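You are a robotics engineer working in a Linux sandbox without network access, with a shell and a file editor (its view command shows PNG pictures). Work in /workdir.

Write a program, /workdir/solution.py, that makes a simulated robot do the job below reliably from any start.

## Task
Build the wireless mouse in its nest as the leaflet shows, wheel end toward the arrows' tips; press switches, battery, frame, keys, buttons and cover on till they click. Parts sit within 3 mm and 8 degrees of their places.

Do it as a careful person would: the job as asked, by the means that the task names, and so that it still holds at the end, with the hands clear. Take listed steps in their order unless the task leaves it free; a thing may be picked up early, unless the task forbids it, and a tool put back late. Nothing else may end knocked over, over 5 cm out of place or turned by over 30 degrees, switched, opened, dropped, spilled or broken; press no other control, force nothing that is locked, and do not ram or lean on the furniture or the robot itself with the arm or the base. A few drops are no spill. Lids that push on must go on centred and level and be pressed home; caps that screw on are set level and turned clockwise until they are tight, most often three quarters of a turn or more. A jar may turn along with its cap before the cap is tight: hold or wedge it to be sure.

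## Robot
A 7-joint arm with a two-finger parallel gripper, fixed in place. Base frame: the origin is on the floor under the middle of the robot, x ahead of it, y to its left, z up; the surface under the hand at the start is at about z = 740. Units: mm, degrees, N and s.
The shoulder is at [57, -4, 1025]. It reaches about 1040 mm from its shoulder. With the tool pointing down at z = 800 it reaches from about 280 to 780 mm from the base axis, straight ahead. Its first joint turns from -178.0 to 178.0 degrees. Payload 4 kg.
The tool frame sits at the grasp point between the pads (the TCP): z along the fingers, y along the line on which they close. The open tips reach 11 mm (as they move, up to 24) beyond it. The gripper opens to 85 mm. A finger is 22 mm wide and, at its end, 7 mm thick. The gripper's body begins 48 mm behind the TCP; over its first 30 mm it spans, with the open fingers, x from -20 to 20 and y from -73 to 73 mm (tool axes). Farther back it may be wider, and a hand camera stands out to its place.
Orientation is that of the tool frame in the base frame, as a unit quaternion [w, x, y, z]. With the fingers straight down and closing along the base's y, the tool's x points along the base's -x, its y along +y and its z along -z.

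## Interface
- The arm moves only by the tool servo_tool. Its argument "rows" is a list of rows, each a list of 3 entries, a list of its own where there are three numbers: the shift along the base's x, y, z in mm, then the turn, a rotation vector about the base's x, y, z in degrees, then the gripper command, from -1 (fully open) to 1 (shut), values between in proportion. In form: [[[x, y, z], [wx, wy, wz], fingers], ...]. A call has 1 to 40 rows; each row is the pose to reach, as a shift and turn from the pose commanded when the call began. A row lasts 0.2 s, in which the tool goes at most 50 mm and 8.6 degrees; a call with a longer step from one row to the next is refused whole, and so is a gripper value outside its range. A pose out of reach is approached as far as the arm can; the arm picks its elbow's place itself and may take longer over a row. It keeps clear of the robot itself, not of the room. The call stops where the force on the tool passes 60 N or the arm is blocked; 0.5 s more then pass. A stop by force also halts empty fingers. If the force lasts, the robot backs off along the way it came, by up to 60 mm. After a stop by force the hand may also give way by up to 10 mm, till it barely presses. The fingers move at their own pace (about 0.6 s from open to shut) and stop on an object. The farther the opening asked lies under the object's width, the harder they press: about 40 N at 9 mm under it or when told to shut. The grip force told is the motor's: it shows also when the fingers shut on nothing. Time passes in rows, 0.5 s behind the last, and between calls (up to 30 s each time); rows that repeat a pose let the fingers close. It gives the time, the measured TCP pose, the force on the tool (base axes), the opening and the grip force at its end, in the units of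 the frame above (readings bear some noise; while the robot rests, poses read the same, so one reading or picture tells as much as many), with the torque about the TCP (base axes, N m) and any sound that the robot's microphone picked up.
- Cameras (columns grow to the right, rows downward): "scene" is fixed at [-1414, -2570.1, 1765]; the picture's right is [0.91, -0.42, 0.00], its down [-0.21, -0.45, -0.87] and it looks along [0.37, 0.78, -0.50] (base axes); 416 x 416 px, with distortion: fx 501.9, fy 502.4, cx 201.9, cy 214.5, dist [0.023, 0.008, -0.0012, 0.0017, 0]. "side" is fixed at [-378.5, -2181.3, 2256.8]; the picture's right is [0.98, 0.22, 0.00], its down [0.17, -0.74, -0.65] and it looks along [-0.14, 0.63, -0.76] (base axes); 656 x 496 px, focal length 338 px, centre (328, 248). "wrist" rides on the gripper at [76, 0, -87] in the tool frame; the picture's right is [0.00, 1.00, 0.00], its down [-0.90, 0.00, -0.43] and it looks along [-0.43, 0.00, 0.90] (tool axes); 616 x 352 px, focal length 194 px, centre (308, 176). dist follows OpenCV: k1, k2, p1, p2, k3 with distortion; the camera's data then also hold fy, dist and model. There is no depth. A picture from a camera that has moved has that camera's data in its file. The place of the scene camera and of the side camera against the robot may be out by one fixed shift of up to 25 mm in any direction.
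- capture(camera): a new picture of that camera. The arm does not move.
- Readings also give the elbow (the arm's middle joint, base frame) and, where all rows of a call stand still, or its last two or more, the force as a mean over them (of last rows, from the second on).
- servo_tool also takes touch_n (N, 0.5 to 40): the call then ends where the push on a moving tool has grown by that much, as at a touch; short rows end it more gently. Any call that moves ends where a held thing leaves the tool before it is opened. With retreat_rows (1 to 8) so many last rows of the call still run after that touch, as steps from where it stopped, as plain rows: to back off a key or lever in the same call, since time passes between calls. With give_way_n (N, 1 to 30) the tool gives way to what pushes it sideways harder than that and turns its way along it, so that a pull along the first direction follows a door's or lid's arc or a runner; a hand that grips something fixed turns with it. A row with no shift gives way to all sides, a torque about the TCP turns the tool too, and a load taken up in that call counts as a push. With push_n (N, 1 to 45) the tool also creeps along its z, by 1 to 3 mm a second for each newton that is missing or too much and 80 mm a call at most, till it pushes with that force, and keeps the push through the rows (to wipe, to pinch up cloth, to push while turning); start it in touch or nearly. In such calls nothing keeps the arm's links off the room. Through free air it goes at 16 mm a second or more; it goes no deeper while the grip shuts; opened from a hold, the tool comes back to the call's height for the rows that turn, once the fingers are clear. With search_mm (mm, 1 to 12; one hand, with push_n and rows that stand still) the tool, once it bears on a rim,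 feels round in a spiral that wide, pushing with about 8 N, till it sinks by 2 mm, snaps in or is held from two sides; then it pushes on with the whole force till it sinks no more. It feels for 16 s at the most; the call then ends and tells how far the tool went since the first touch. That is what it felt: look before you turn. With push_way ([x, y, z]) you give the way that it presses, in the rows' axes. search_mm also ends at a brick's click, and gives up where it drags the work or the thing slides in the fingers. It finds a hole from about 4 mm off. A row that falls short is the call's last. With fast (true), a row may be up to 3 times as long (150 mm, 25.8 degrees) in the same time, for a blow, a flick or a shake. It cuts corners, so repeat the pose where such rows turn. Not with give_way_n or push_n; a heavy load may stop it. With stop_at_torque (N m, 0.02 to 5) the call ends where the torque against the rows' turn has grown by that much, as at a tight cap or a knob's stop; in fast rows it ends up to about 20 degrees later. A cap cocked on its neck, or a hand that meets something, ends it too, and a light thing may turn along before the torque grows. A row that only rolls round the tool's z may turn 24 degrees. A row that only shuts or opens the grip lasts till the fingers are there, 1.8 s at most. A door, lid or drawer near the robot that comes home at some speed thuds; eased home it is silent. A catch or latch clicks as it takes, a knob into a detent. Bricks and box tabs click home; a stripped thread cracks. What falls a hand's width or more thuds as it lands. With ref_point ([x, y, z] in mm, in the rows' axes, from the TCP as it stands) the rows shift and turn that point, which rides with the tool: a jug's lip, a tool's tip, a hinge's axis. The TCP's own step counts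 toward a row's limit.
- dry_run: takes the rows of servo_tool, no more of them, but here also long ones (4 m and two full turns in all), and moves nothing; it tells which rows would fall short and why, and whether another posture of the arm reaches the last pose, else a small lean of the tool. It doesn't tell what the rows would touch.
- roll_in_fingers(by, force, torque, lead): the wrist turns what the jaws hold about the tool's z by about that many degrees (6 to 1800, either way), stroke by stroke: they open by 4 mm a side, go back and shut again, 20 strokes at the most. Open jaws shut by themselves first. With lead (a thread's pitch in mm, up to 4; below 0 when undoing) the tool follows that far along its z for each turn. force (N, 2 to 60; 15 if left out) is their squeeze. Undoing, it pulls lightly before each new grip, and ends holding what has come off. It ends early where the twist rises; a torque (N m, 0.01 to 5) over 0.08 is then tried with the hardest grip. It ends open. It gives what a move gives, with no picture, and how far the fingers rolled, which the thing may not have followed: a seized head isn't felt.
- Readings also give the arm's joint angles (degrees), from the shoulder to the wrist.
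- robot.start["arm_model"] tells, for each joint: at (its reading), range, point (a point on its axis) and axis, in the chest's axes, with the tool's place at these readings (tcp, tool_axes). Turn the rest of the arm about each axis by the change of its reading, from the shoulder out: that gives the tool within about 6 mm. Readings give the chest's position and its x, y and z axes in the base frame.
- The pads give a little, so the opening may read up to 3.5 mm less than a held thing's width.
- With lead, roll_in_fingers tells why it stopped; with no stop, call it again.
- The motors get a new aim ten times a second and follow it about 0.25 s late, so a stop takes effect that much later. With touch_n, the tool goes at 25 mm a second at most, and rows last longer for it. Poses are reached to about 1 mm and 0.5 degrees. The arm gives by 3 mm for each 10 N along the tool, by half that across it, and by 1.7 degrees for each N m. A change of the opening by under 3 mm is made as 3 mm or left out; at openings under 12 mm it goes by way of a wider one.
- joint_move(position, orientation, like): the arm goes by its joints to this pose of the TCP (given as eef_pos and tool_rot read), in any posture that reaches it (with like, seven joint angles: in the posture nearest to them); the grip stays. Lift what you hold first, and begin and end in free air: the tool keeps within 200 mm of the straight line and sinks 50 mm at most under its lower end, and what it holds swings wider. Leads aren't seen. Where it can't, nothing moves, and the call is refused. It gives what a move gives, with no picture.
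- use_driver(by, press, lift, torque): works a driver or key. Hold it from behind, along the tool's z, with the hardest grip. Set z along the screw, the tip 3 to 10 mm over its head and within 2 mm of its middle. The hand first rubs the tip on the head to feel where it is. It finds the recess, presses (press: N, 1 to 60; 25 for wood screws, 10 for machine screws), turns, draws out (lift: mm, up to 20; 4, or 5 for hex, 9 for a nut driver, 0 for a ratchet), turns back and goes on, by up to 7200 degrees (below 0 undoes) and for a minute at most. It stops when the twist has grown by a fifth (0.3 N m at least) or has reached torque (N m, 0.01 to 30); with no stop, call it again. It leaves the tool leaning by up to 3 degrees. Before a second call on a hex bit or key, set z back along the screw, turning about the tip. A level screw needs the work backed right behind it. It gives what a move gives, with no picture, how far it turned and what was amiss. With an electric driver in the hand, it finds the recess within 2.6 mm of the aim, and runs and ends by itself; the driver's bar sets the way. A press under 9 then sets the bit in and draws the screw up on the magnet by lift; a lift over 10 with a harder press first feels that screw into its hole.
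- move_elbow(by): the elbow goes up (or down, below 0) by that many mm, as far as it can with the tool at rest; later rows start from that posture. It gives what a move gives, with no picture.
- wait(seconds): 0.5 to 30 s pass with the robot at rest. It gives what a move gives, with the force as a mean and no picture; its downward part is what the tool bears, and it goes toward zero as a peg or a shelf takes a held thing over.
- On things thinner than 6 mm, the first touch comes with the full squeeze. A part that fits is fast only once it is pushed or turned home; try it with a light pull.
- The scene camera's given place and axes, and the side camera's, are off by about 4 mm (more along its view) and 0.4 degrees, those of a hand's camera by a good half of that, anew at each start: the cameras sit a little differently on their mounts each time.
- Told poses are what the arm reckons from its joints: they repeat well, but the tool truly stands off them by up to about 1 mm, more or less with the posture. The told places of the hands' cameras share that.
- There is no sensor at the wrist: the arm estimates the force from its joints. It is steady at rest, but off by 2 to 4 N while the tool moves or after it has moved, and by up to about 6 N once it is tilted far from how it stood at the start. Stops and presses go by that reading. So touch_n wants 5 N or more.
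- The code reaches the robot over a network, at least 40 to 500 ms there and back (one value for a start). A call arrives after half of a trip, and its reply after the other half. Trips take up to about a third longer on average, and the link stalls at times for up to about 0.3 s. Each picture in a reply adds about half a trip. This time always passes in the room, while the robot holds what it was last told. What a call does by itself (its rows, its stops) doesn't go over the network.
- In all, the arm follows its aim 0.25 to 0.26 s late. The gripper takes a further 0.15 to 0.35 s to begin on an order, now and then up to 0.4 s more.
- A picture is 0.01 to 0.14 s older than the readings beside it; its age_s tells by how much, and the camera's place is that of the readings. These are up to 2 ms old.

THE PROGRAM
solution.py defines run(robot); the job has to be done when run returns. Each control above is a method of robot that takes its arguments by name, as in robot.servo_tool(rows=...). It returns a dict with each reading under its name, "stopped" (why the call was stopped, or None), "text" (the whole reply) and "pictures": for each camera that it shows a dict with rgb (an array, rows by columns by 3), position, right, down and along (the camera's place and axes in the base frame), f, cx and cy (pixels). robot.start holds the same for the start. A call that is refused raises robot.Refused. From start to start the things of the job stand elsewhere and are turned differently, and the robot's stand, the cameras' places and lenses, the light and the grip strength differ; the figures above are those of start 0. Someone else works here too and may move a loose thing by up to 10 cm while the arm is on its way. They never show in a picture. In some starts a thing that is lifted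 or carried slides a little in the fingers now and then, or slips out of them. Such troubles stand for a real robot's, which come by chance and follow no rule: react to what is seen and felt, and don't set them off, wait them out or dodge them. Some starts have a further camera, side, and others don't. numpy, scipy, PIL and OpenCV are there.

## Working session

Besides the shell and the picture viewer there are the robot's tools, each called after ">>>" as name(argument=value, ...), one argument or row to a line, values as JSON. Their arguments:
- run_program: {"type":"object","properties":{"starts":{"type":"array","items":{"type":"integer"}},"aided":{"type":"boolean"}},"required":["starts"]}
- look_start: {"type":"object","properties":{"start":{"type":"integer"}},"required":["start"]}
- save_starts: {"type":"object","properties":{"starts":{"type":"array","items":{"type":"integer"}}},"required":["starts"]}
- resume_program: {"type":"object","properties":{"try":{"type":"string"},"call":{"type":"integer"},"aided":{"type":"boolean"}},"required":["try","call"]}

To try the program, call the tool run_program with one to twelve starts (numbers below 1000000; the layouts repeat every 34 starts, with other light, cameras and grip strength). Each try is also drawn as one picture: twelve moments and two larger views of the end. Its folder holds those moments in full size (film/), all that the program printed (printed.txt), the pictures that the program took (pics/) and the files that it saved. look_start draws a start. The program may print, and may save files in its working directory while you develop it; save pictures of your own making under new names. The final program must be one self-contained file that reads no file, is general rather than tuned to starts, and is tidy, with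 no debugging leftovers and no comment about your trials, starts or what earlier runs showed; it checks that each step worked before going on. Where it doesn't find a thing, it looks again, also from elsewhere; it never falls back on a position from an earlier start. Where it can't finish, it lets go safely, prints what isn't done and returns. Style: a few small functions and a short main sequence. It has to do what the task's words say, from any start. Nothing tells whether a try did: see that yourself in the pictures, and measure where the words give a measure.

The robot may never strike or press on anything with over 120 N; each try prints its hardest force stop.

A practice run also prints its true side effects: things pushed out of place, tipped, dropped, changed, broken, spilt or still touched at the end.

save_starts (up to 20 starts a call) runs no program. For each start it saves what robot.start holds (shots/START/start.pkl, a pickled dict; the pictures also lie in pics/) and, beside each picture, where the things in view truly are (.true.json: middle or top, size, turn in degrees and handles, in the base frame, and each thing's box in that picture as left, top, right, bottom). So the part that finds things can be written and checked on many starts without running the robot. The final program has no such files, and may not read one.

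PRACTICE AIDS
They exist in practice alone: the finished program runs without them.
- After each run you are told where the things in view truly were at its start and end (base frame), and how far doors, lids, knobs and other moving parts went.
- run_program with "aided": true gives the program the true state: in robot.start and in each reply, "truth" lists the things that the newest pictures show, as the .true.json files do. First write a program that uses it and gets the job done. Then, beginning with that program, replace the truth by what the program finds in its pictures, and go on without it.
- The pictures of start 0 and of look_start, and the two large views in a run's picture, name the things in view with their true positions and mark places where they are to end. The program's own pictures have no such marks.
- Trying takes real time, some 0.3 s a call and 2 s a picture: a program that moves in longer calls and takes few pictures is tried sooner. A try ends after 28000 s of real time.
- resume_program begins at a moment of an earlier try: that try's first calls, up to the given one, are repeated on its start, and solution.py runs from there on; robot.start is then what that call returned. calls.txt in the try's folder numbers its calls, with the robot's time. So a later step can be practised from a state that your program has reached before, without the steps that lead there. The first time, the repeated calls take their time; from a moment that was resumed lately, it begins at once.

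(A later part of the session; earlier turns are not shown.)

```bash
cd /workdir && ls -la && cat base_lib.py
```

```text
total 108
drwxr-xr-x  7 agent agent 4096 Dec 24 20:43 .
drwxr-xr-x 22 root  root  4096 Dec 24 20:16 ..
-rw-r--r--  1 agent agent  594 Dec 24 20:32 P5.pkl
-rw-r--r--  1 agent agent 1157 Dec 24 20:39 P5b.pkl
-rw-r--r--  1 agent agent 1668 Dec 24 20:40 P5c.pkl
-rw-r--r--  1 agent agent 2484 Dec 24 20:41 P5d.pkl
-rw-r--r--  1 agent agent 4571 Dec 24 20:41 P5e.pkl
-rw-r--r--  1 agent agent 2418 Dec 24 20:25 base_lib.py
-rw-r--r--  1 agent agent 1762 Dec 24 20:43 d1.py
-rw-r--r--  1 agent agent 1093 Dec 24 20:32 m1.py
-rw-r--r--  1 agent agent 2003 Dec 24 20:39 m2.py
-rw-r--r--  1 agent agent 1408 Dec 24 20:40 m3.py
-rw-r--r--  1 agent agent 2943 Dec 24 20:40 m4.py
-rw-r--r--  1 agent agent 3504 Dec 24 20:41 m5.py
-rw-r--r--  1 agent agent 6525 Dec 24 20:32 off.py
drwxr-xr-x  2 agent agent 4096 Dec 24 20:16 pics
drwxr-xr-x 10 agent agent 4096 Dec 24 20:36 runs
drwxr-xr-x 38 agent agent 4096 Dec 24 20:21 shots
-rw-r--r--  1 agent agent  352 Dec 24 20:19 show_true.py
-rw-r--r--  1 agent agent 4272 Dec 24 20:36 solution.py
drwxr-xr-x  3 agent agent 4096 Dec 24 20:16 start0
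drwxr-xr-x  2 agent agent 4096 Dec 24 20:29 v
-rw-r--r--  1 agent agent 1992 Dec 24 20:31 vt.py
import numpy as np, cv2, pickle
from scipy.spatial.transform import Rotation as Rot

def q2R(q): return Rot.from_quat([q[1],q[2],q[3],q[0]]).as_matrix()
def R2q(R):
    q=Rot.from_matrix(R).as_quat(); return [float(q[3]),float(q[0]),float(q[1]),float(q[2])]
def rot(axis,deg):
    a=np.array(axis,float); return Rot.from_rotvec(a/np.linalg.norm(a)*np.radians(deg)).as_matrix()
def Rz(d): return rot([0,0,1],d)
DOWN=np.diag([-1.,1,-1])
class Arm:
    def __init__(s,robot):
        s.r=robot; s.last=robot.start; s.g=-1.; s.n=0; s.log=[]
    @property
    def p(s): return np.array(s.last['eef_pos'],float)
    @property
    def R(s): return q2R(s.last['tool_rot'])
    def go(s,p,R=None,g=None,step=45,astep=8,hold=0,**kw):
        if g is not None: s.g=g
        R=s.R if R is None else R
        while True:
            d=np.array(p,float)-s.p; w=np.degrees(Rot.from_matrix(R@s.R.T).as_rotvec())
            n=max(1,int(np.ceil(max(np.linalg.norm(d)/step,np.linalg.norm(w)/astep))))
            m=min(n,40-hold)
            rows=[[(d*k/n).tolist(),(w*k/n).tolist(),s.g] for k in range(1,m+1)]
            rows+=[rows[-1]]*hold
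            s.last=s.r.servo_tool(rows=rows,**kw)
            if m==n or s.last['stopped']: break
        if s.last['stopped']: print('STOPPED',s.last['stopped'])
        return s.last
    def snap(s,name=None):
        r=s.r.capture(camera='wrist')
        pic=r['pictures']['wrist']
        pic=dict(pic); pic['p']=s.p; pic['R']=s.R; pic['gap']=s.last['finger_gap']; pic['truth']=r.get('truth'); pic['name']=name
        s.log.append(pic)
        return pic
    def save(s,fn='log.pkl'):
        pickle.dump(s.log,open(fn,'wb'))
CAM=np.array([76.,0,-87]); 
def wrap(a): return (a+180)%360-180
def azim(p): return np.degrees(np.arctan2(p[1],p[0]-60))
def yaw_of(R):
    y=R[:,1]; return np.degrees(np.arctan2(-y[0],y[1]))
def pose_R(yaw,tilt=0):
    # tilt>0 lowers the camera
    return Rz(yaw)@rot([0,1,0],-tilt)@DOWN
def goyaw(a,p,yaw,tilt=0,**kw):
    r0=wrap(yaw_of(a.R)-azim(a.p)-180); r1=wrap(yaw-azim(p)-180)
    d=(r1+azim(p))-(r0+azim(a.p))
    if abs(d)>150:
        m=(a.p+p)/2; m[2]=max(a.p[2],p[2])
        a.go(m,pose_R(yaw-d/2,0))
    return a.go(p,pose_R(yaw,tilt),**kw)
def home(a,az):
    p=np.array([60+450*np.cos(np.radians(az)),450*np.sin(np.radians(az)),1040])
    a.last=a.r.joint_move(position=p.tolist(),orientation=R2q(pose_R(az+180)),like=[az,20,0,85,0,80,0])
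```

```bash
cd /workdir && cat vt.py && cat off.py && cat d1.py
```

```text
import numpy as np, cv2, pickle
from base_lib import *
def proj(pic,P):
    d=np.asarray(P,float)-pic['position']
    z=d@pic['along']
    return np.stack([pic['cx']+pic['f']*(d@pic['right'])/z, pic['cy']+pic['f']*(d@pic['down'])/z],-1)
def virt(pic,c,span,n=400,gamma=1.0,gain=1.0):
    """virtual pinhole looking at c, upright"""
    c=np.array(c,float); a=c-pic['position']; D=np.linalg.norm(a); a/=D
    r=-np.array(pic['right'],float); r-=a*(r@a); r/=np.linalg.norm(r); d=np.cross(a,r)
    g=(np.arange(n)-n/2+.5)*span/n
    P=c+g[None,:,None]*r+g[:,None,None]*d
    uv=(proj(pic,P)-0.5).astype(np.float32)
    im=cv2.remap(pic['rgb'],uv[...,0],uv[...,1],cv2.INTER_LANCZOS4)
    return (np.clip(gain*(im/255.)**gamma,0,1)*255).astype(np.uint8)[...,::-1]
def ortho(pic,c,yaw,w,h,res=0.2):
    """plane through c, local x right, local y up"""
    gx=(np.arange(int(w/res))+.5)*res-w/2; gy=h/2-(np.arange(int(h/res))+.5)*res
    R=Rz(yaw)
    P=np.array(c,float)+gx[None,:,None]*R[:,0]+gy[:,None,None]*R[:,1]
    uv=(proj(pic,P)-0.5).astype(np.float32)
    return cv2.remap(pic['rgb'],uv[...,0],uv[...,1],cv2.INTER_LANCZOS4)[...,::-1]
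def grid(ims,nc):
    h=max(i.shape[0] for i in ims); w=max(i.shape[1] for i in ims)
    ims=[cv2.copyMakeBorder(np.ascontiguousarray(i),0,h-i.shape[0],0,w-i.shape[1],cv2.BORDER_CONSTANT) for i in ims]
    while len(ims)%nc: ims.append(np.zeros_like(ims[0]))
    return np.vstack([np.hstack(ims[i:i+nc]) for i in range(0,len(ims),nc)])
def ruled(im,w,h,step=10):
    im=np.ascontiguousarray(im).copy(); H,W=im.shape[:2]; s=W/w
    for x in np.arange(-(w//2//step)*step,w/2,step):
        u=int(round(W/2+x*s))
        for y in np.arange(-(h//2//step)*step,h/2,step):
            v=int(round(H/2-y*s)); cv2.drawMarker(im,(u,v),(0,0,255),cv2.MARKER_CROSS,5,1)
        cv2.putText(im,'%d'%x,(u-8,12),0,0.4,(0,255,255),1)
    for y in np.arange(-(h//2//step)*step,h/2,step):
        cv2.putText(im,'%d'%y,(0,int(H/2-y*s)+4),0,0.4,(0,255,255),1)
    return im
"""offline parametric edge fitter"""
from vt import *
from scipy.spatial import ConvexHull
from scipy.ndimage import map_coordinates
np.set_printoptions(suppress=True,precision=2,linewidth=170)
def prism(xy,z0,z1):
    xy=np.asarray(xy,float); return np.r_[np.c_[xy,np.full(len(xy),z0)],np.c_[xy,np.full(len(xy),z1)]]
def rect(x,y,w,l): return np.array([[-1,-1],[1,-1],[1,1],[-1,1]])*[w/2,l/2]+[x,y]
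def disc(x,y,r,n=16):
    a=np.arange(n)*2*np.pi/n; return np.c_[x+r*np.cos(a),y+r*np.sin(a)]
def box(x,y,w,l,z0,z1): return ('s',prism(rect(x,y,w,l),z0,z1))
def mark(xy,z): xy=np.asarray(xy,float); return ('m',np.c_[xy,np.full(len(xy),z)])
def line(P): return ('l',np.asarray(P,float))
def mirror(h): h=np.asarray(h,float); m=h[::-1].copy(); m[:,0]*=-1; return np.r_[h,m]
def topo(items):
    E=[];S=[];o=0
    for k,(kind,V) in enumerate(items):
        if kind in 'ml':
            for i in range(len(V)-(kind=='l')): E.append((o+i,o+(i+1)%len(V),k,None,None))
        else:
            h=ConvexHull(V); S.append((k,h.equations))
            if kind!='o':
              for f,(s,nb) in enumerate(zip(h.simplices,h.neighbors)):
                for j in range(3):
                    g=nb[j]
                    if g>f and h.equations[f,:3]@h.equations[g,:3]<0.99999:
                        a,b=[s[m] for m in range(3) if m!=j]; E.append((o+a,o+b,k if kind=='s' else -k-1000,h.equations[f,:3],h.equations[g,:3]))
        o+=len(V)
    return E,S
def samples(items,eye,step=1.5,tp=None):
    E,S=tp or topo(items); V=np.vstack([v for _,v in items]); out=[]
    for a,b,k,n1,n2 in E:
        if n1 is not None:
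            d=eye-V[a]; f1,f2=n1@d>0,n2@d>0
            if not(f1 or f2): continue
            if f1 and f2 and (n1@n2>0.8 or k<=-1000): continue
        ln=np.linalg.norm(V[a]-V[b]); n=max(1,int(ln/step))
        for t in (np.arange(n)+.5)/n: out.append((a,b,t,k if k>-1000 else -k-1000))
    out=np.array(out); I=out[:,:2].astype(int); t=out[:,2:3]; P=V[I[:,0]]*(1-t)+V[I[:,1]]*t
    vis=np.ones(len(P),bool); D=eye-P; D/=np.linalg.norm(D,axis=1)[:,None]
    for k,eq in S:
        s=P@eq[:,:3].T+eq[:,3]+0.02; r=D@eq[:,:3].T
        with np.errstate(all='ignore'): u=-s/r
        lo=np.where(r<0,u,-1e9).max(1); hi=np.where(r>0,u,1e9).min(1)
        vis&=~((hi>np.maximum(lo,0))&(out[:,3]!=k))
    return I[vis],t[vis]
def camera(p,x):
    A=np.stack([p['right'],p['down'],p['along']],1)
    return p['position']+A@x[:3], A@Rot.from_rotvec(np.radians(x[3:6])).as_matrix()
def pr(o,A,P,f=194.2):
    d=(P-o)@A; return d[:,:2]/d[:,2:]*f+[308,176]
def find_edges(img,uv,n,rng):
    T=np.arange(-rng-1,rng+1.01,0.25); tg=np.c_[-n[:,1],n[:,0]]
    prof=0
    for s in(-.6,0,.6):
        q=(uv[:,None]+T[None,:,None]*n[:,None]+s*tg[:,None]-.5).astype(np.float32)
        prof=prof+cv2.remap(img,q[...,0],q[...,1],cv2.INTER_CUBIC)/3
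    g=np.linalg.norm(prof[:,4:]-prof[:,:-4],axis=2); T=T[2:-2]
    pk=(g[:,1:-1]>=g[:,:-2])&(g[:,1:-1]>g[:,2:])
    sc=np.where(pk,np.sqrt(g[:,1:-1])*np.exp(-.5*(T[1:-1]/(0.6*rng))**2),0); j=sc.argmax(1)+1; i=np.arange(len(j))
    a,b,c=g[i,j-1],g[i,j],g[i,j+1]
    off=T[j]+.125*(a-c)/np.minimum(a-2*b+c,-1e-6)
    w=np.clip((b-4)/25,0,1)*(sc.max(1)>0)
    return np.where(w>0,off,0),w
def place(V,q): 
    R=Rz(q[3]) if len(q)==4 else Rz(q[3])@rot([0,1,0],q[4])@rot([1,0,0],q[5])
    return V@R.T+q[:3],R
def fit(groups,P,free,ranges=(4,3,2,1.5,1.2,1.2),prior=None,verbose=True,hide=True):
    """groups: (model(P)->items, pose(P)->q, pics); P: dict of floats/arrays"""
    keys=[]
    for k in free:
        if isinstance(k,tuple): keys.append(k)
        else:
            P[k]=np.array(P[k],float); keys+=[(k,i) for i in np.ndindex(P[k].shape)]
    for k,_ in keys: P[k]=np.array(P[k],float)
    x0=np.array([P[k][i] for k,i in keys])
    for rng in ranges:
        obs=[]
        for gi,(model,pose,pics) in enumerate(groups):
            items=model(P); tp=topo(items); V=np.vstack([v for _,v in items]); q=np.array(pose(P),float); W,R=place(V,q)
            for p in pics:
                o,A=camera(p,P['cam']); I,t=samples(items,R.T@(o-q[:3]),tp=tp)
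                U=pr(o,A,W); uv=pr(o,A,W[I[:,0]]*(1-t)+W[I[:,1]]*t); d=U[I[:,1]]-U[I[:,0]]; ln=np.linalg.norm(d,axis=1); n=np.c_[-d[:,1],d[:,0]]/np.maximum(ln,1e-6)[:,None]
                ok=(ln>1.5)&(uv>4).all(1)&(uv<[612,348]).all(1)
                if hide: ok&=(uv[:,1]<198)|((abs(uv[:,0]-308)<62)&(uv[:,1]<295))
                if ok.sum()==0: continue
                I,t,uv,n=I[ok],t[ok],uv[ok],n[ok]
                off,w=find_edges(p['rgb'].astype(np.float32),uv,n,rng)
                obs.append((gi,p,I,t,uv+off[:,None]*n,n,w))
        def res():
            Ws=[place(np.vstack([v for _,v in m(P)]),np.array(po(P),float))[0] for m,po,_ in groups]
            return np.concatenate([((pr(*camera(p,P['cam']),Ws[g][I[:,0]]*(1-t)+Ws[g][I[:,1]]*t,P.get('f',194.2))-m)*n).sum(1) for g,p,I,t,m,n,w in obs])
        w0=np.concatenate([o[-1] for o in obs]); r=res(); J=[]
        for k,i in keys:
            P[k][i]+=.01; J.append((res()-r)/.01); P[k][i]-=.01
        J=np.array(J).T; dx=np.zeros(len(keys)); x=np.array([P[k][i] for k,i in keys]); lam=np.array([(prior or {}).get(k,0.3) for k,_ in keys])
        for _ in range(8):
            e=r+J@dx; w=w0/(1+(e/(rng*.3))**2)
            H=J.T@(J*w[:,None])+np.diag(lam); dx=-np.linalg.solve(H,J.T@(w*r)+lam*(x-x0))
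        for (k,i),d in zip(keys,dx): P[k][i]+=d
    e=r+J@dx
    if verbose:
        print('n',len(e),'mad %.2f'%np.median(abs(e[w0>.3])))
        for k in dict.fromkeys(k for k,_ in keys): print('  ',k,np.array2string(P[k],separator=',').replace('\n',''))
    k=0; per=[]
    for o in obs:
        m=len(o[-1]); per.append((o[1],e[k:k+m],o[-2],w[k:k+m])); k+=m
    return per
def fixed(p,cam):
    o,A=camera(p,cam); q=dict(p); q.update(position=o,right=A[:,0],down=A[:,1],along=A[:,2]); return q
def overlay(p,cam,items,q,span,n=450,gamma=1,gain=1,c=None):
    q=np.array(q,float); p=fixed(p,cam); V=np.vstack([v for _,v in items]); W,R=place(V,q)
    c=(W.min(0)+W.max(0))/2 if c is None else np.array(c,float); im=np.ascontiguousarray(virt(p,c,span,n,gamma,gain))
    I,t=samples(items,R.T@(p['position']-q[:3]),1.0); X=W[I[:,0]]*(1-t)+W[I[:,1]]*t-p['position']
    a=c-p['position']; D=np.linalg.norm(a); a/=D; r=-p['right']; r=r-a*(r@a); r/=np.linalg.norm(r); d=np.cross(a,r)
    for u,v in np.c_[X@r,X@d]/(X@a)[:,None]*D*n/span+n/2:
        if 0<=u<n-1 and 0<=v<n-1: im[int(v),int(u)]=(255,0,255); im[int(v),int(u)+1]=(255,0,255)
    return im
from off import *
import json,glob
def off_table(rgb):
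    im=cv2.GaussianBlur(rgb.astype(np.float32),(0,0),0.6)+4
    ch=im[...,::2]/im[...,1:2]
    green=(ch[...,0]<.68)&(ch[...,1]>.65)&(ch[...,1]<1)&(im[...,1]>45)
    return np.linalg.norm(ch-np.median(ch[green],0),axis=2)
def onplane(p,uv,z):
    d=np.c_[(np.asarray(uv,float)+.5-[308,176])/194.2,np.ones(len(uv))]@np.stack([p['right'],p['down'],p['along']])
    return p['position']+d*((z-p['position'][2])/d[:,2:])
def find_nest(p):
    im=p['rgb'].astype(np.float32); off=off_table(p['rgb'])>.2
    n,lab,st,cen=cv2.connectedComponentsWithStats(((im[...,0]>1.22*im[...,2])&(im[...,0]>1.12*im[...,1])&(im[...,0]>90)).astype(np.uint8))
    C=onplane(p,cen[1:][st[1:,4]>=3],750); best=(0,None)
    inn=np.array([[x,y,0] for x in np.linspace(-44,44,5) for y in np.linspace(-70,70,7)]); out=np.array([[x,y,0] for x in np.linspace(-60,60,7) for y in np.linspace(-87,87,9) if abs(x)==60 or abs(y)==87])
    for a in C:
        for b in C:
            d=b-a
            if abs(np.linalg.norm(d)-82)>6: continue
            yaw=np.degrees(np.arctan2(d[1],d[0])); c=(a+b)/2-Rz(yaw)@[0,30.7,0]
            def look(X):
                uv=np.clip(proj(p,X@Rz(yaw).T+c).astype(int),0,[615,351]); return off[uv[:,1],uv[:,0]],im[uv[:,1],uv[:,0]].min(1)
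            o,v=look(inn); s=(o&(v>80)).mean()*(1-look(out)[0].mean())
            if s>best[0]: best=(s,np.r_[c,yaw])
    return best
if __name__=='__main__':
    rows=[]
    for s in range(36):
        d=pickle.load(open(f'shots/{s}/start.pkl','rb')); sc,q=find_nest(d['pictures']['wrist'])
        print(s,round(sc,2),q, None if q is None else ('r',round(np.hypot(q[0]-60,q[1])),'az',round(azim(q)),'rel',round(wrap(q[3]+90-azim(q)))),d['arm_model']['point'][0])
```

```bash
cd /workdir && cat m1.py m2.py m3.py m4.py m5.py; python -c "
import pickle,numpy as np
np.set_printoptions(suppress=True,precision=2,linewidth=170)
P=pickle.load(open('P5e.pkl','rb'))
for k,v in P.items(): print(k,np.array2string(np.array(v),separator=',').replace('\n',''))
"; cat solution.py | tail -40
```

```text
from off import *
L=pickle.load(open('runs/006_start5/log.pkl','rb'))
S=lambda n:[p for p in L if p['name']==n]
def nest(P):
    w,l=P['plate']; ax,a0,a1,aw=P['arrow']; sx,sy=P['screw']
    it=[line([[s*w/2,-l/2+5,0],[s*w/2,l/2-5,0]]) for s in(-1,1)]+[line([[-w/2+5,s*l/2,0],[w/2-5,s*l/2,0]]) for s in(-1,1)]
    it+=[mark([[s*ax-aw,a0],[s*ax+aw,a0],[s*ax,a1]],0) for s in(-1,1)]
    return it
def bat(P): return [('h',box(0,0,*P['bat'][:2],0,P['bat'][2])[1]),mark(rect(0,0,*P['label']),P['bat'][2])]
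def key(P): return [box(0,0,*P['key'][:2],0,P['key'][2])]
P=dict(cam=np.zeros(6),plate=[103,155],arrow=[42,22,42,6],screw=[44,70],nq=[536,29.5,750,-90],bq=[524.5,-304,740,108],bat=[36,13,13],label=[22,8.5])
G=[(nest,lambda P:P['nq'],S('nest')),(bat,lambda P:P['bq'],S('battery'))]
fit(G,P,['cam','nq','bq'],ranges=(10,8,6,5,4,3))
fit(G,P,['cam','nq','bq','plate','arrow','bat','label'])
cv2.imwrite('v/a.png',grid([overlay(p,P['cam'],nest(P),P['nq'],180,400) for p in S('nest')[:4]]+[overlay(p,P['cam'],bat(P),P['bq'],50,400) for p in S('battery')[:4]],4))
pickle.dump(P,open('P5.pkl','wb'))
from off import *
L=pickle.load(open('runs/006_start5/log.pkl','rb'))+pickle.load(open('runs/008_start5/log.pkl','rb'))
S=lambda n:[p for p in L if p['name']==n]
P=pickle.load(open('P5.pkl','rb'))
def nest(P):
    w,l=P['plate']; ax,a0,a1,aw=P['arrow']
    it=[line([[s*w/2,-l/2+5,0],[s*w/2,l/2-5,0]]) for s in(-1,1)]+[line([[-w/2+5,s*l/2,0],[w/2-5,s*l/2,0]]) for s in(-1,1)]
    return it+[mark([[s*ax-aw,a0],[s*ax+aw,a0],[s*ax,a1]],0) for s in(-1,1)]
def bat(P): return [('h',box(0,0,*P['bat'][:2],0,P['bat'][2])[1]),mark(rect(0,0,*P['label']),P['bat'][2])]
def board(P):
    w,y0,y1,yn,xn,t=P['pcb']
    it=[line([[-xn,y1,t],[-xn,yn,t],[xn,yn,t],[xn,y1,t]]),('o',box(0,(y0+yn)/2,2*w,yn-y0,0,t)[1]),line([[-w+2,y0,t],[w-2,y0,t]]),line([[-w+2,y0,0],[w-2,y0,0]])]
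    it+=[line([[s*w,y0+2,z],[s*w,y1-2,z]]) for s in(-1,1) for z in(0,t)]+[line([[s*xn,y1,t],[s*(w-2),y1,t]]) for s in(-1,1)]
    it+=[box(*P['shield'][:4],t,P['shield'][4]),box(*P['chip'][:4],t,P['chip'][4]),mark(rect(0,*P['win']),t)]
    it+=[mark(disc(s*P['hole'][0],*P['hole'][1:],8),t) for s in(-1,1)]
    sx,sy,my,a,b,a2,b2,h=P['sock']
    for x,y in((sx,sy),(-sx,sy),(0,my)): it+=[('h',box(x,y,a2,b2,t,h)[1])]
    return it
P.update(pcb=[21,-27,27,3.5,11.5,1.6],shield=[-14.4,-5.2,11.5,14,8.8],chip=[15,-5.2,7.3,12.3,6.3],win=[-19,12.2,10.2],hole=[16.5,-20.8,1.8],sock=[16.5,17,-5,6.4,13.2,8.8,15.6,4],pq=[467.7,129,752.6,-83])
G=[(nest,lambda P:P['nq'],S('nest')),(bat,lambda P:P['bq'],S('battery')),(board,lambda P:P['pq'],S('board'))]
if __name__=='__main__':
    fit(G,P,['cam','nq','bq','pq'],ranges=(4,3,2),verbose=False)
    per=fit(G,P,['cam','nq','bq','pq','plate','arrow','bat','label','pcb','shield','chip','win','hole','sock'],ranges=(3,2,1.5,1.5,1.2,1.2))
    for p,e,n,w in per[::2]: print(p['name'],np.linalg.lstsq(n*np.sqrt(w)[:,None],e*np.sqrt(w),rcond=None)[0],end=' ')
    cv2.imwrite('v/a.png',grid([overlay(p,P['cam'],board(P),P['pq'],64,450) for p in S('board')[4:]],4))
    pickle.dump(P,open('P5b.pkl','wb'))
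from m2 import *
P=pickle.load(open('P5b.pkl','rb'))
H0=np.array([[7,-57],[16,-53.5],[22.5,-46],[27,-35],[28.9,-18],[28.7,0],[27.5,20],[26.3,36],[23.5,47],[17,54],[8,57]],float)
def inset(o,d):
    e=np.roll(o,-1,0)-o; n=np.c_[-e[:,1],e[:,0]]/np.linalg.norm(e,axis=1)[:,None]; m=np.roll(n,1,0)
    return o+d*(n+m)/(1+(n*m).sum(1))[:,None]
def bottom(P):
    o=mirror(P['H']); z0,z1,z2,d1,d2=P['wall']
    it=[('e',np.r_[prism(o,z0,z1)]),mark(inset(o,d2),z2)]
    return it
def ring(o,z0,z1):
    return ('h',prism(o,z0,z1))
def bottom(P):
    o=mirror(P['H']); z0,z1,z2,d1,d2=P['wall']
    return [('h',np.r_[prism(o,z0,z1),np.c_[inset(o,d1),np.full(len(o),z2)]])]
def frame(P):
    o=mirror(P['H']); z0,z1=P['fwall']
    return [ring(o,z0,z1),]
P.update(H=H0,wall=[0.5,8,10.5,1.8,3],oq=[400.8,-113,740.5,117],fq=[628.8,-75,740.5,-91],fwall=[0,12])
if __name__=='__main__':
    G=[(bottom,lambda P:P['oq'],S('bottom')),(frame,lambda P:P['fq'],S('frame'))]
    fr=[('oq',i) for i in(0,1,3)]+[('fq',i) for i in(0,1,3)]
    fit(G,P,fr+['wall','fwall'],ranges=(3,3,2,2))
    fit(G,P,fr+['wall','fwall','H'],ranges=(2,2,1.5,1.5,1.2,1.2),prior={'H':2})
    cv2.imwrite('v/a.png',grid([overlay(S('bottom')[i],P['cam'],bottom(P),P['oq'],126,900,.6,1.4)[200:700] for i in(0,1,11)]+[overlay(S('frame')[i],P['cam'],frame(P),P['fq'],126,900,.7,1.2)[200:700] for i in(0,1,5)],2))
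    pickle.dump(P,open('P5c.pkl','wb'))
from m3 import *
P=pickle.load(open('P5c.pkl','rb'))
def lifted(o,z): return np.c_[o,np.full(len(o),z)]
def rrect(x,y,w,l,r): return np.array([[x+sx*(w/2-r)+r*np.cos(a),y+sy*(l/2-r)+r*np.sin(a)] for (sx,sy),a0 in zip(((1,1),(-1,1),(-1,-1),(1,-1)),range(0,360,90)) for a in np.radians([a0,a0+45,a0+90])])
def bottom(P):
    o=mirror(P['H']); z1,z2,d1=P['wall']; fl=P['floor']
    it=[('s',prism(o,0,0.01))][:0]
    it+=[('h',np.r_[prism(o,0,z1),lifted(inset(o,d1),z2)])]
    return it
def inner(P):
    o=mirror(P['H']); z1,z2,d1=P['wall']; fl=P['floor']; it=[]
    oi=inset(o,d1+.5)
    for i in range(len(o)):
        j=(i+1)%len(o); it.append(('o',prism(np.array([o[i],o[j],oi[j],oi[i]]),0,z2-.3)))
    x,y,w,l,z=P['rail']; it+=[box(s*x,y,w,l,fl,z) for s in(-1,1)]
    x,y,w,l,z=P['cradle']; it+=[box(s*x,y,w,l,fl,z) for s in(-1,1)]
    x,y,r,z=P['boss']; it+=[('s',prism(disc(s*x,y,r,12),fl,z)) for s in(-1,1)]
    for k,xs in(('lp',[0]),('bp',[0]),('wp',[-P['pitch'],0,P['pitch']])):
        y,w,l,z,t=P[k]
        for x in xs:
            it+=[mark(rect(x,y,w,l),fl),mark(rect(x,y,w+2*t,l+2*t),z)]
            it+=[('o',box(x+s*(w+t)/2,y,t-.1,l+2*t-.1,fl,z-1)[1]) for s in(-1,1)]+[('o',box(x,y+s*(l+t)/2,w+2*t-.1,t-.1,fl,z-1)[1]) for s in(-1,1)]
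    return it
def frame(P):
    o=mirror(P['H']); z0,z1=P['fwall']; yn,zn,dn=P['nose']
    n=mirror(np.array([[P['H'][9][0]+dn,yn],P['H'][9],P['H'][10]]))
    return [('h',prism(o,z0,z1))]
def fin(P):
    z=P['fwall'][1]; yn,zn,wn=P['nose']
    it=[mark(rrect(0,*P['hole2']),z),mark(rect(0,*P['slot']),z),line([[-wn,yn,zn],[wn,yn,zn]]),line(lifted(mirror(P['H'][9:]),zn))]
    y,w,l,zk=P['ksock']; it+=[box(0,y,w,l,z,zk)]
    return it
P.update(wall=[6.5,9,2.3],floor=2.,rail=[16.4,24.6,2.4,34,6],cradle=[8,34.5,5,7.4,18],boss=[16.4,-5.5,2.8,6],lp=[-3.4,20.6,14.6,4.2,1],bp=[-21,36.6,13.6,6,1],wp=[-36.5,10.8,10.8,7,1.3],pitch=13.8,oq=[400.9,-113.2,740.4,116.8],
   fwall=[0,12],nose=[52,15.5,19],hole2=[-27,34,32,5],slot=[33,9,28],ksock=[7.5,10.3,23.8,15.5],fq=[628.2,-75.3,740.4,-90.6])
if __name__=='__main__':
    G=[(bottom,lambda P:P['oq'],S('bottom')),(inner,lambda P:P['oq'],S('bottom')),(frame,lambda P:P['fq'],S('frame')),(fin,lambda P:P['fq'],S('frame'))]
    fr=[('oq',i) for i in(0,1,2,3)]+[('fq',i) for i in(0,1,3)]
    fit(G,P,fr+['wall','fwall','rail','cradle','boss','nose','hole2','slot','ksock'],ranges=(2.5,2,2),verbose=False)
    fit(G,P,fr+['wall','fwall','H','floor','rail','cradle','boss','lp','bp','wp','pitch','nose','hole2','slot','ksock'],ranges=(2,1.5,1.5,1.2,1.2),prior={'H':2})
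    def ov(p,ms,q,g,k):
        a=[overlay(p,P['cam'],m(P),q,126,900,g,k,c=np.r_[q[:2],748])[220:680] for m in ms]; return np.where((a[1]==(255,0,255)).all(2)[...,None],a[1],a[0])
    cv2.imwrite('v/a.png',grid([ov(S('bottom')[i],(bottom,inner),P['oq'],.6,1.4) for i in(0,9,11)]+[ov(S('frame')[i],(frame,fin),P['fq'],.7,1.2) for i in(5,)],2))
    pickle.dump(P,open('P5d.pkl','wb'))
from m4 import *
P=pickle.load(open('P5d.pkl','rb'))
def bottom(P):
    o=mirror(P['HB']); z1,z2,d1,d0=P['wall']
    return [('h',np.r_[lifted(inset(o,d0),0),lifted(o,z1),lifted(inset(o,d1),z2)])]
def frame(P):
    o=mirror(P['H']); z0,z1=P['fwall']; yn,zn,wn=P['nose']
    return [('h',prism(o,z0,z1)),('h',prism(mirror(np.r_[[[wn,yn]],P['H'][9:]]),z1-3,zn))]
def fin(P):
    z=P['fz']
    it=[mark(rrect(0,*P['hole2']),z),mark(rect(0,*P['slot']),z)]
    y,w,l,zk=P['ksock']; it+=[box(0,y,w,l,z,zk)]
    return it
def button(P,s=1):
    b=P['btn']*[s,1,1]; base=b.copy(); base[:,2]=P['bz']
    return [('h',np.r_[b,base])]
def palm(P):
    o=mirror(P['PH']); top=np.r_[P['PT'],P['PT']*[-1,1,1]]
    return [('h',np.r_[prism(o,*P['pz']),top])]
def lens(P): return [box(0,0,*P['lbase'][:2],0,P['lbase'][2]),box(0,0,*P['ltop'][:2],P['lbase'][2],P['ltop'][2])]
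def wheel(P):
    r,t,z=P['whl']; d=disc(0,z,r,24)
    return [('h',np.r_[np.c_[np.full(24,-t/2),d],np.c_[np.full(24,t/2),d]])]
def stand(P): return [box(0,0,P['stand'][0],P['stand'][0],0,P['stand'][1])]+[('o',wheel(P)[0][1])]
def sw(P): return [box(0,0,*P['sw'][:2],0,P['sw'][2])]
def weight(P): return [('h',prism(disc(0,0,P['wt'][0]),0,P['wt'][1]))]
def key(P): return [box(0,0,*P['key'][:2],0,P['key'][2])]
P.update(HB=inset(mirror(P['H']),.2)[:11],wall=[7.5,10.5,2.8,0.2],fz=11.6,
 btn=np.array([[11.5,-28,16],[11.5,-15,14.6],[11.5,0,11.7],[11.5,15,6.5],[11.5,28,5.5],[-4.5,28,5.5],[-7.5,24.5,5.5],[-9.8,13,5.5],[-10.8,-6,5.5],[-11.5,-28,8.5],[0,-28,14]]),bz=2.,
 lq=[434.8,-350,740.3,81],rq=[634.8,-265,740.3,-146],cq=[294.8,-222,740.3,-48],
 PH=np.array([[7.5,-26.5],[16.7,-22.7],[23.4,-15.7],[27.5,-4.6],[28.9,12.3],[28.7,26.5]]),pz=[2,5.5],PT=np.array([[4,26.5,16.5],[12,26.5,14.8],[21,26.5,10.6],[4,10,16.6],[13,10,14.5],[21,10,10.5],[4,-3,14.5],[13,-3,12.5],[6,-15,10]]),
 lbase=[20,14,3.5],ltop=[10.4,8.2,13],eq=[405.8,307,740.3,80],whl=[13,7.5,18],wq=[604,293,740.3,-115],stand=[44,3],tq=[604.5,293,740.3,-115],sw=[7,13,6],sq=[505.8,-82,740.3,63],wt=[5,14],gq=[538.8,-252,740.3,0],key=[16,9,7],kq=[528.8,-177,740.3,-110])
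if __name__=='__main__':
    xy=lambda k:[(k,i) for i in(0,1,3)]
    G=[(bottom,lambda P:P['oq'],S('bottom'))]
    fit(G,P,['wall','HB'],ranges=(1.5,1.5,1.2,1.2),prior={'HB':2})
    G=[(frame,lambda P:P['fq'],S('frame')),(fin,lambda P:P['fq'],S('frame'))]
    fit(G,P,xy('fq')+['fwall','H','fz','nose','hole2','slot','ksock'],ranges=(2,1.5,1.5,1.2,1.2),prior={'H':2})
    GB=[(button,lambda P:P['lq'],S('left')),(lambda P:button(P,-1),lambda P:P['rq'],S('right'))]
    fit(GB,P,xy('lq')+xy('rq'),ranges=(4,3,2),verbose=False)
    fit(GB,P,xy('lq')+xy('rq')+['btn','bz'],ranges=(4,3,2,2,1.5,1.5,1.2),prior={'btn':.3})
    GP=[(palm,lambda P:P['cq'],S('palm'))]
    fit(GP,P,xy('cq'),ranges=(4,3,2),verbose=False); fit(GP,P,xy('cq')+['PH','pz','PT'],ranges=(4,3,2,2,1.5,1.5,1.2))
    for m,q,n,fr in((lens,'eq','lens',['lbase','ltop']),(wheel,'wq','wheel',['whl']),(stand,'tq','wheel',['stand']),(sw,'sq','switch',['sw']),(weight,'gq','weight',['wt']),(key,'kq','key',['key'])):
        g=[(m,lambda P:P[q],S(n))]; fit(g,P,xy(q),ranges=(3,3,2),verbose=False); fit(g,P,xy(q)+fr,ranges=(2,2,1.5,1.2))
    ims=[overlay(p,P['cam'],button(P),P['lq'],76,360,.9) for p in S('left')[5:]]+[overlay(p,P['cam'],palm(P),P['cq'],90,360,1.2) for p in S('palm')[3:]]+[overlay(p,P['cam'],bottom(P),P['oq'],130,360,.6,1.4) for p in S('bottom')[9::2]]
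    cv2.imwrite('v/a.png',grid(ims,5))
    pickle.dump(P,open('P5e.pkl','wb'))
cam [0.87,0.17,1.27,0.25,0.28,0.25]
plate [103.11,154.94]
arrow [40.98,24.04,44.08, 5.95]
screw [44,70]
nq [534.65, 28.61,750.3 ,-90.  ]
bq [ 524.57,-304.11, 740.89, 108.3 ]
bat [35.14,12.61,12.28]
label [22.12, 8.13]
pcb [ 20.96,-26.97, 26.77,  3.39, 11.2 ,  1.55]
shield [-13.44, -4.98, 10.8 , 13.76,  9.21]
chip [14.57,-5.07, 6.85,11.96, 6.76]
win [-18.94, 12.36, 10.07]
hole [ 16.34,-20.89,  1.83]
sock [16.37,16.93,-4.99, 6.4 ,13.2 , 8.25,15.07, 3.67]
pq [467.92,129.21,752.49,-82.85]
H [[  7.75,-57.21], [ 16.8 ,-53.29], [ 23.44,-46.17], [ 27.58,-35.17], [ 28.92,-18.2 ], [ 28.53,  0.12], [ 27.76, 19.91], [ 26.85, 37.21], [ 23.04, 47.28], [ 17.8 , 54.2 ], [  7.96, 56.62]]
wall [ 7.  ,10.36, 2.53, 0.28]
oq [ 400.52,-112.81, 740.  , 117.11]
fq [628.59,-75.46,740.4 ,-90.59]
fwall [-0.42,11.69]
floor 2.46
rail [16.44,24.3 , 2.29,33.86, 7.73]
cradle [ 7.92,33.31, 5.48, 7.45,17.99]
boss [16.5 ,-5.63, 2.94, 7.89]
lp [-3.68,20.61,14.81, 5.4 , 1.01]
bp [-21.47, 36.58, 13.94,  7.13,  1.12]
wp [-37.07, 10.79, 10.57,  7.32,  1.4 ]
pitch 13.95
nose [51.05,15.43,18.61]
hole2 [-27.36, 33.87, 32.06,  4.37]
slot [33.43, 9.29,28.21]
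ksock [ 7.54,10.  ,23.51,15.03]
HB [[  7.37,-56.93], [ 16.45,-52.79], [ 23.68,-46.36], [ 27.81,-35.26], [ 29.14,-18.27], [ 28.75,  0.11], [ 28.02, 19.92], [ 27.  , 36.85], [ 23.15, 47.56], [ 17.22, 53.92], [  7.79, 55.99]]
fz 11.58
btn [[ 11.82,-27.79, 15.77], [ 10.26,-14.82, 15.33], [ 11.8 , -0.62,  9.96], [ 11.5 , 15.  ,  6.5 ], [ 11.5 , 27.83,  3.03], [ -4.22, 27.42,  3.82], [ -7.26, 24.19,  3.39], [ -9.7 , 14.83,  3.09], [-10.62, -6.1 ,  3.87], [-11.45,-27.9 ,  5.23], [ -0.43,-27.84, 12.31]]
bz -0.3
lq [ 434.56,-349.89, 740.3 ,  81.21]
rq [ 634.31,-265.18, 740.3 ,-145.89]
cq [ 294.63,-221.84, 740.3 , -47.82]
PH [[  7.55,-26.22], [ 16.3 ,-22.41], [ 22.82,-15.79], [ 27.53, -4.01], [ 29.08, 12.43], [ 28.64, 26.48]]
pz [0.33,5.1 ]
PT [[  4.15, 26.2 , 16.5 ], [ 12.17, 26.22, 14.89], [ 21.82, 26.22, 10.83], [  4.  , 10.  , 16.6 ], [ 13.  , 10.  , 14.5 ], [ 21.  , 10.  , 10.5 ], [  4.  , -3.  , 14.5 ], [ 13.  , -3.  , 12.5 ], [  7.21,-15.41, 11.52]]
lbase [19.86,13.83, 3.6 ]
ltop [ 9.73, 7.37,12.51]
eq [406.27,306.24,740.3 , 80.27]
whl [12.79, 6.75,18.74]
wq [ 604.33, 292.23, 740.3 ,-114.89]
stand [43.69, 3.3 ]
tq [ 604.37, 292.12, 740.3 ,-115.14]
sw [ 7.04,12.6 , 5.85]
sq [505.65,-82.11,740.3 , 59.51]
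wt [ 4.58,13.73]
gq [ 538.2 ,-252.33, 740.3 ,  -0.01]
key [15.05, 8.51, 6.62]
kq [ 528.82,-177.23, 740.3 ,-111.04]
        a.go(m,pose_R(yaw-d/2,0))
    return a.go(p,pose_R(yaw,tilt),**kw)
def home(a,az):
    p=np.array([60+450*np.cos(np.radians(az)),450*np.sin(np.radians(az)),1040])
    a.last=a.r.joint_move(position=p.tolist(),orientation=R2q(pose_R(az+180)),like=[az,20,0,85,0,80,0])
OBJ=[('palm',294,-221,-48),('left',434,-349,81),('right',634,-264,-146),('key',528,-176,-104),('bottom',400,-112,117),('frame',628,-74,-91),('switch',505,-81,71),('nest',535,29,-90),('board',467,130,-83),('lens',405,308,80),('wheel',603,294,-25)]
def run(robot):
    import builtins
    f=open('out.txt','w')
    def P(*x): f.write(' '.join(map(str,x))+'\n'); f.flush()
    globals()['print']=lambda *x:None
    a=Arm(robot); home(a,30)
    c=np.array([400.,440,0]); psi=azim(c)+180+115
    goyaw(a,c+[0,0,830],psi)
    for tilt in [45,55]:
        r=a.go(c+[0,0,830],pose_R(psi,tilt),hold=1); P(tilt,r['eef_pos'],r['joint angles'],np.degrees(np.arccos(-a.R[2,2])))
        r=a.go(c+[0,0,750],step=2.5,touch_n=6); P('   touch',r['eef_pos'],np.degrees(np.arccos(-a.R[2,2])),a.snap('probe')['position'])
        a.go(c+[0,0,830])
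    low=a.log[-1]['position'][2]-740
    a.go(c+[0,0,850],pose_R(psi))
    for name,x,y,yaw in OBJ:
        c=np.array([x,y,748.])
        ys=sorted([yaw+k*90 for k in range(4)],key=lambda v:wrap(v-azim(c)-180))
        if wrap(yaw_of(a.R)-azim(a.p)-180)>0: ys=ys[::-1]
        for psi in ys:
            rel=abs(wrap(psi-azim(c)-180))
            if rel>172: continue
            fw=Rz(psi)@np.array([1.,0,0])
            tilt=48 if rel>60 else 30
            R=pose_R(psi,tilt); off=R@CAM
            back=(70 if name not in('bottom','frame','nest') else 85)
            if tilt==30: back-=10
            p=c-fw*back-off; p[2]=max(778,762+low-off[2])+(12 if name=='wheel' else 0)
            cam=p+off
            if (max(p[0],cam[0]+50)>670 and p[1]>-300) or p[0]>720: continue
            goyaw(a,p+[0,0,70],psi,0); a.go(p+[0,0,70],R)
            if abs(np.degrees(np.arccos(-a.R[2,2]))-tilt)<3:
                a.go(p,R,touch_n=8); a.snap(name); a.go(p+[0,0,70])
            a.go(p+[0,0,70],pose_R(psi))
        a.save()
```

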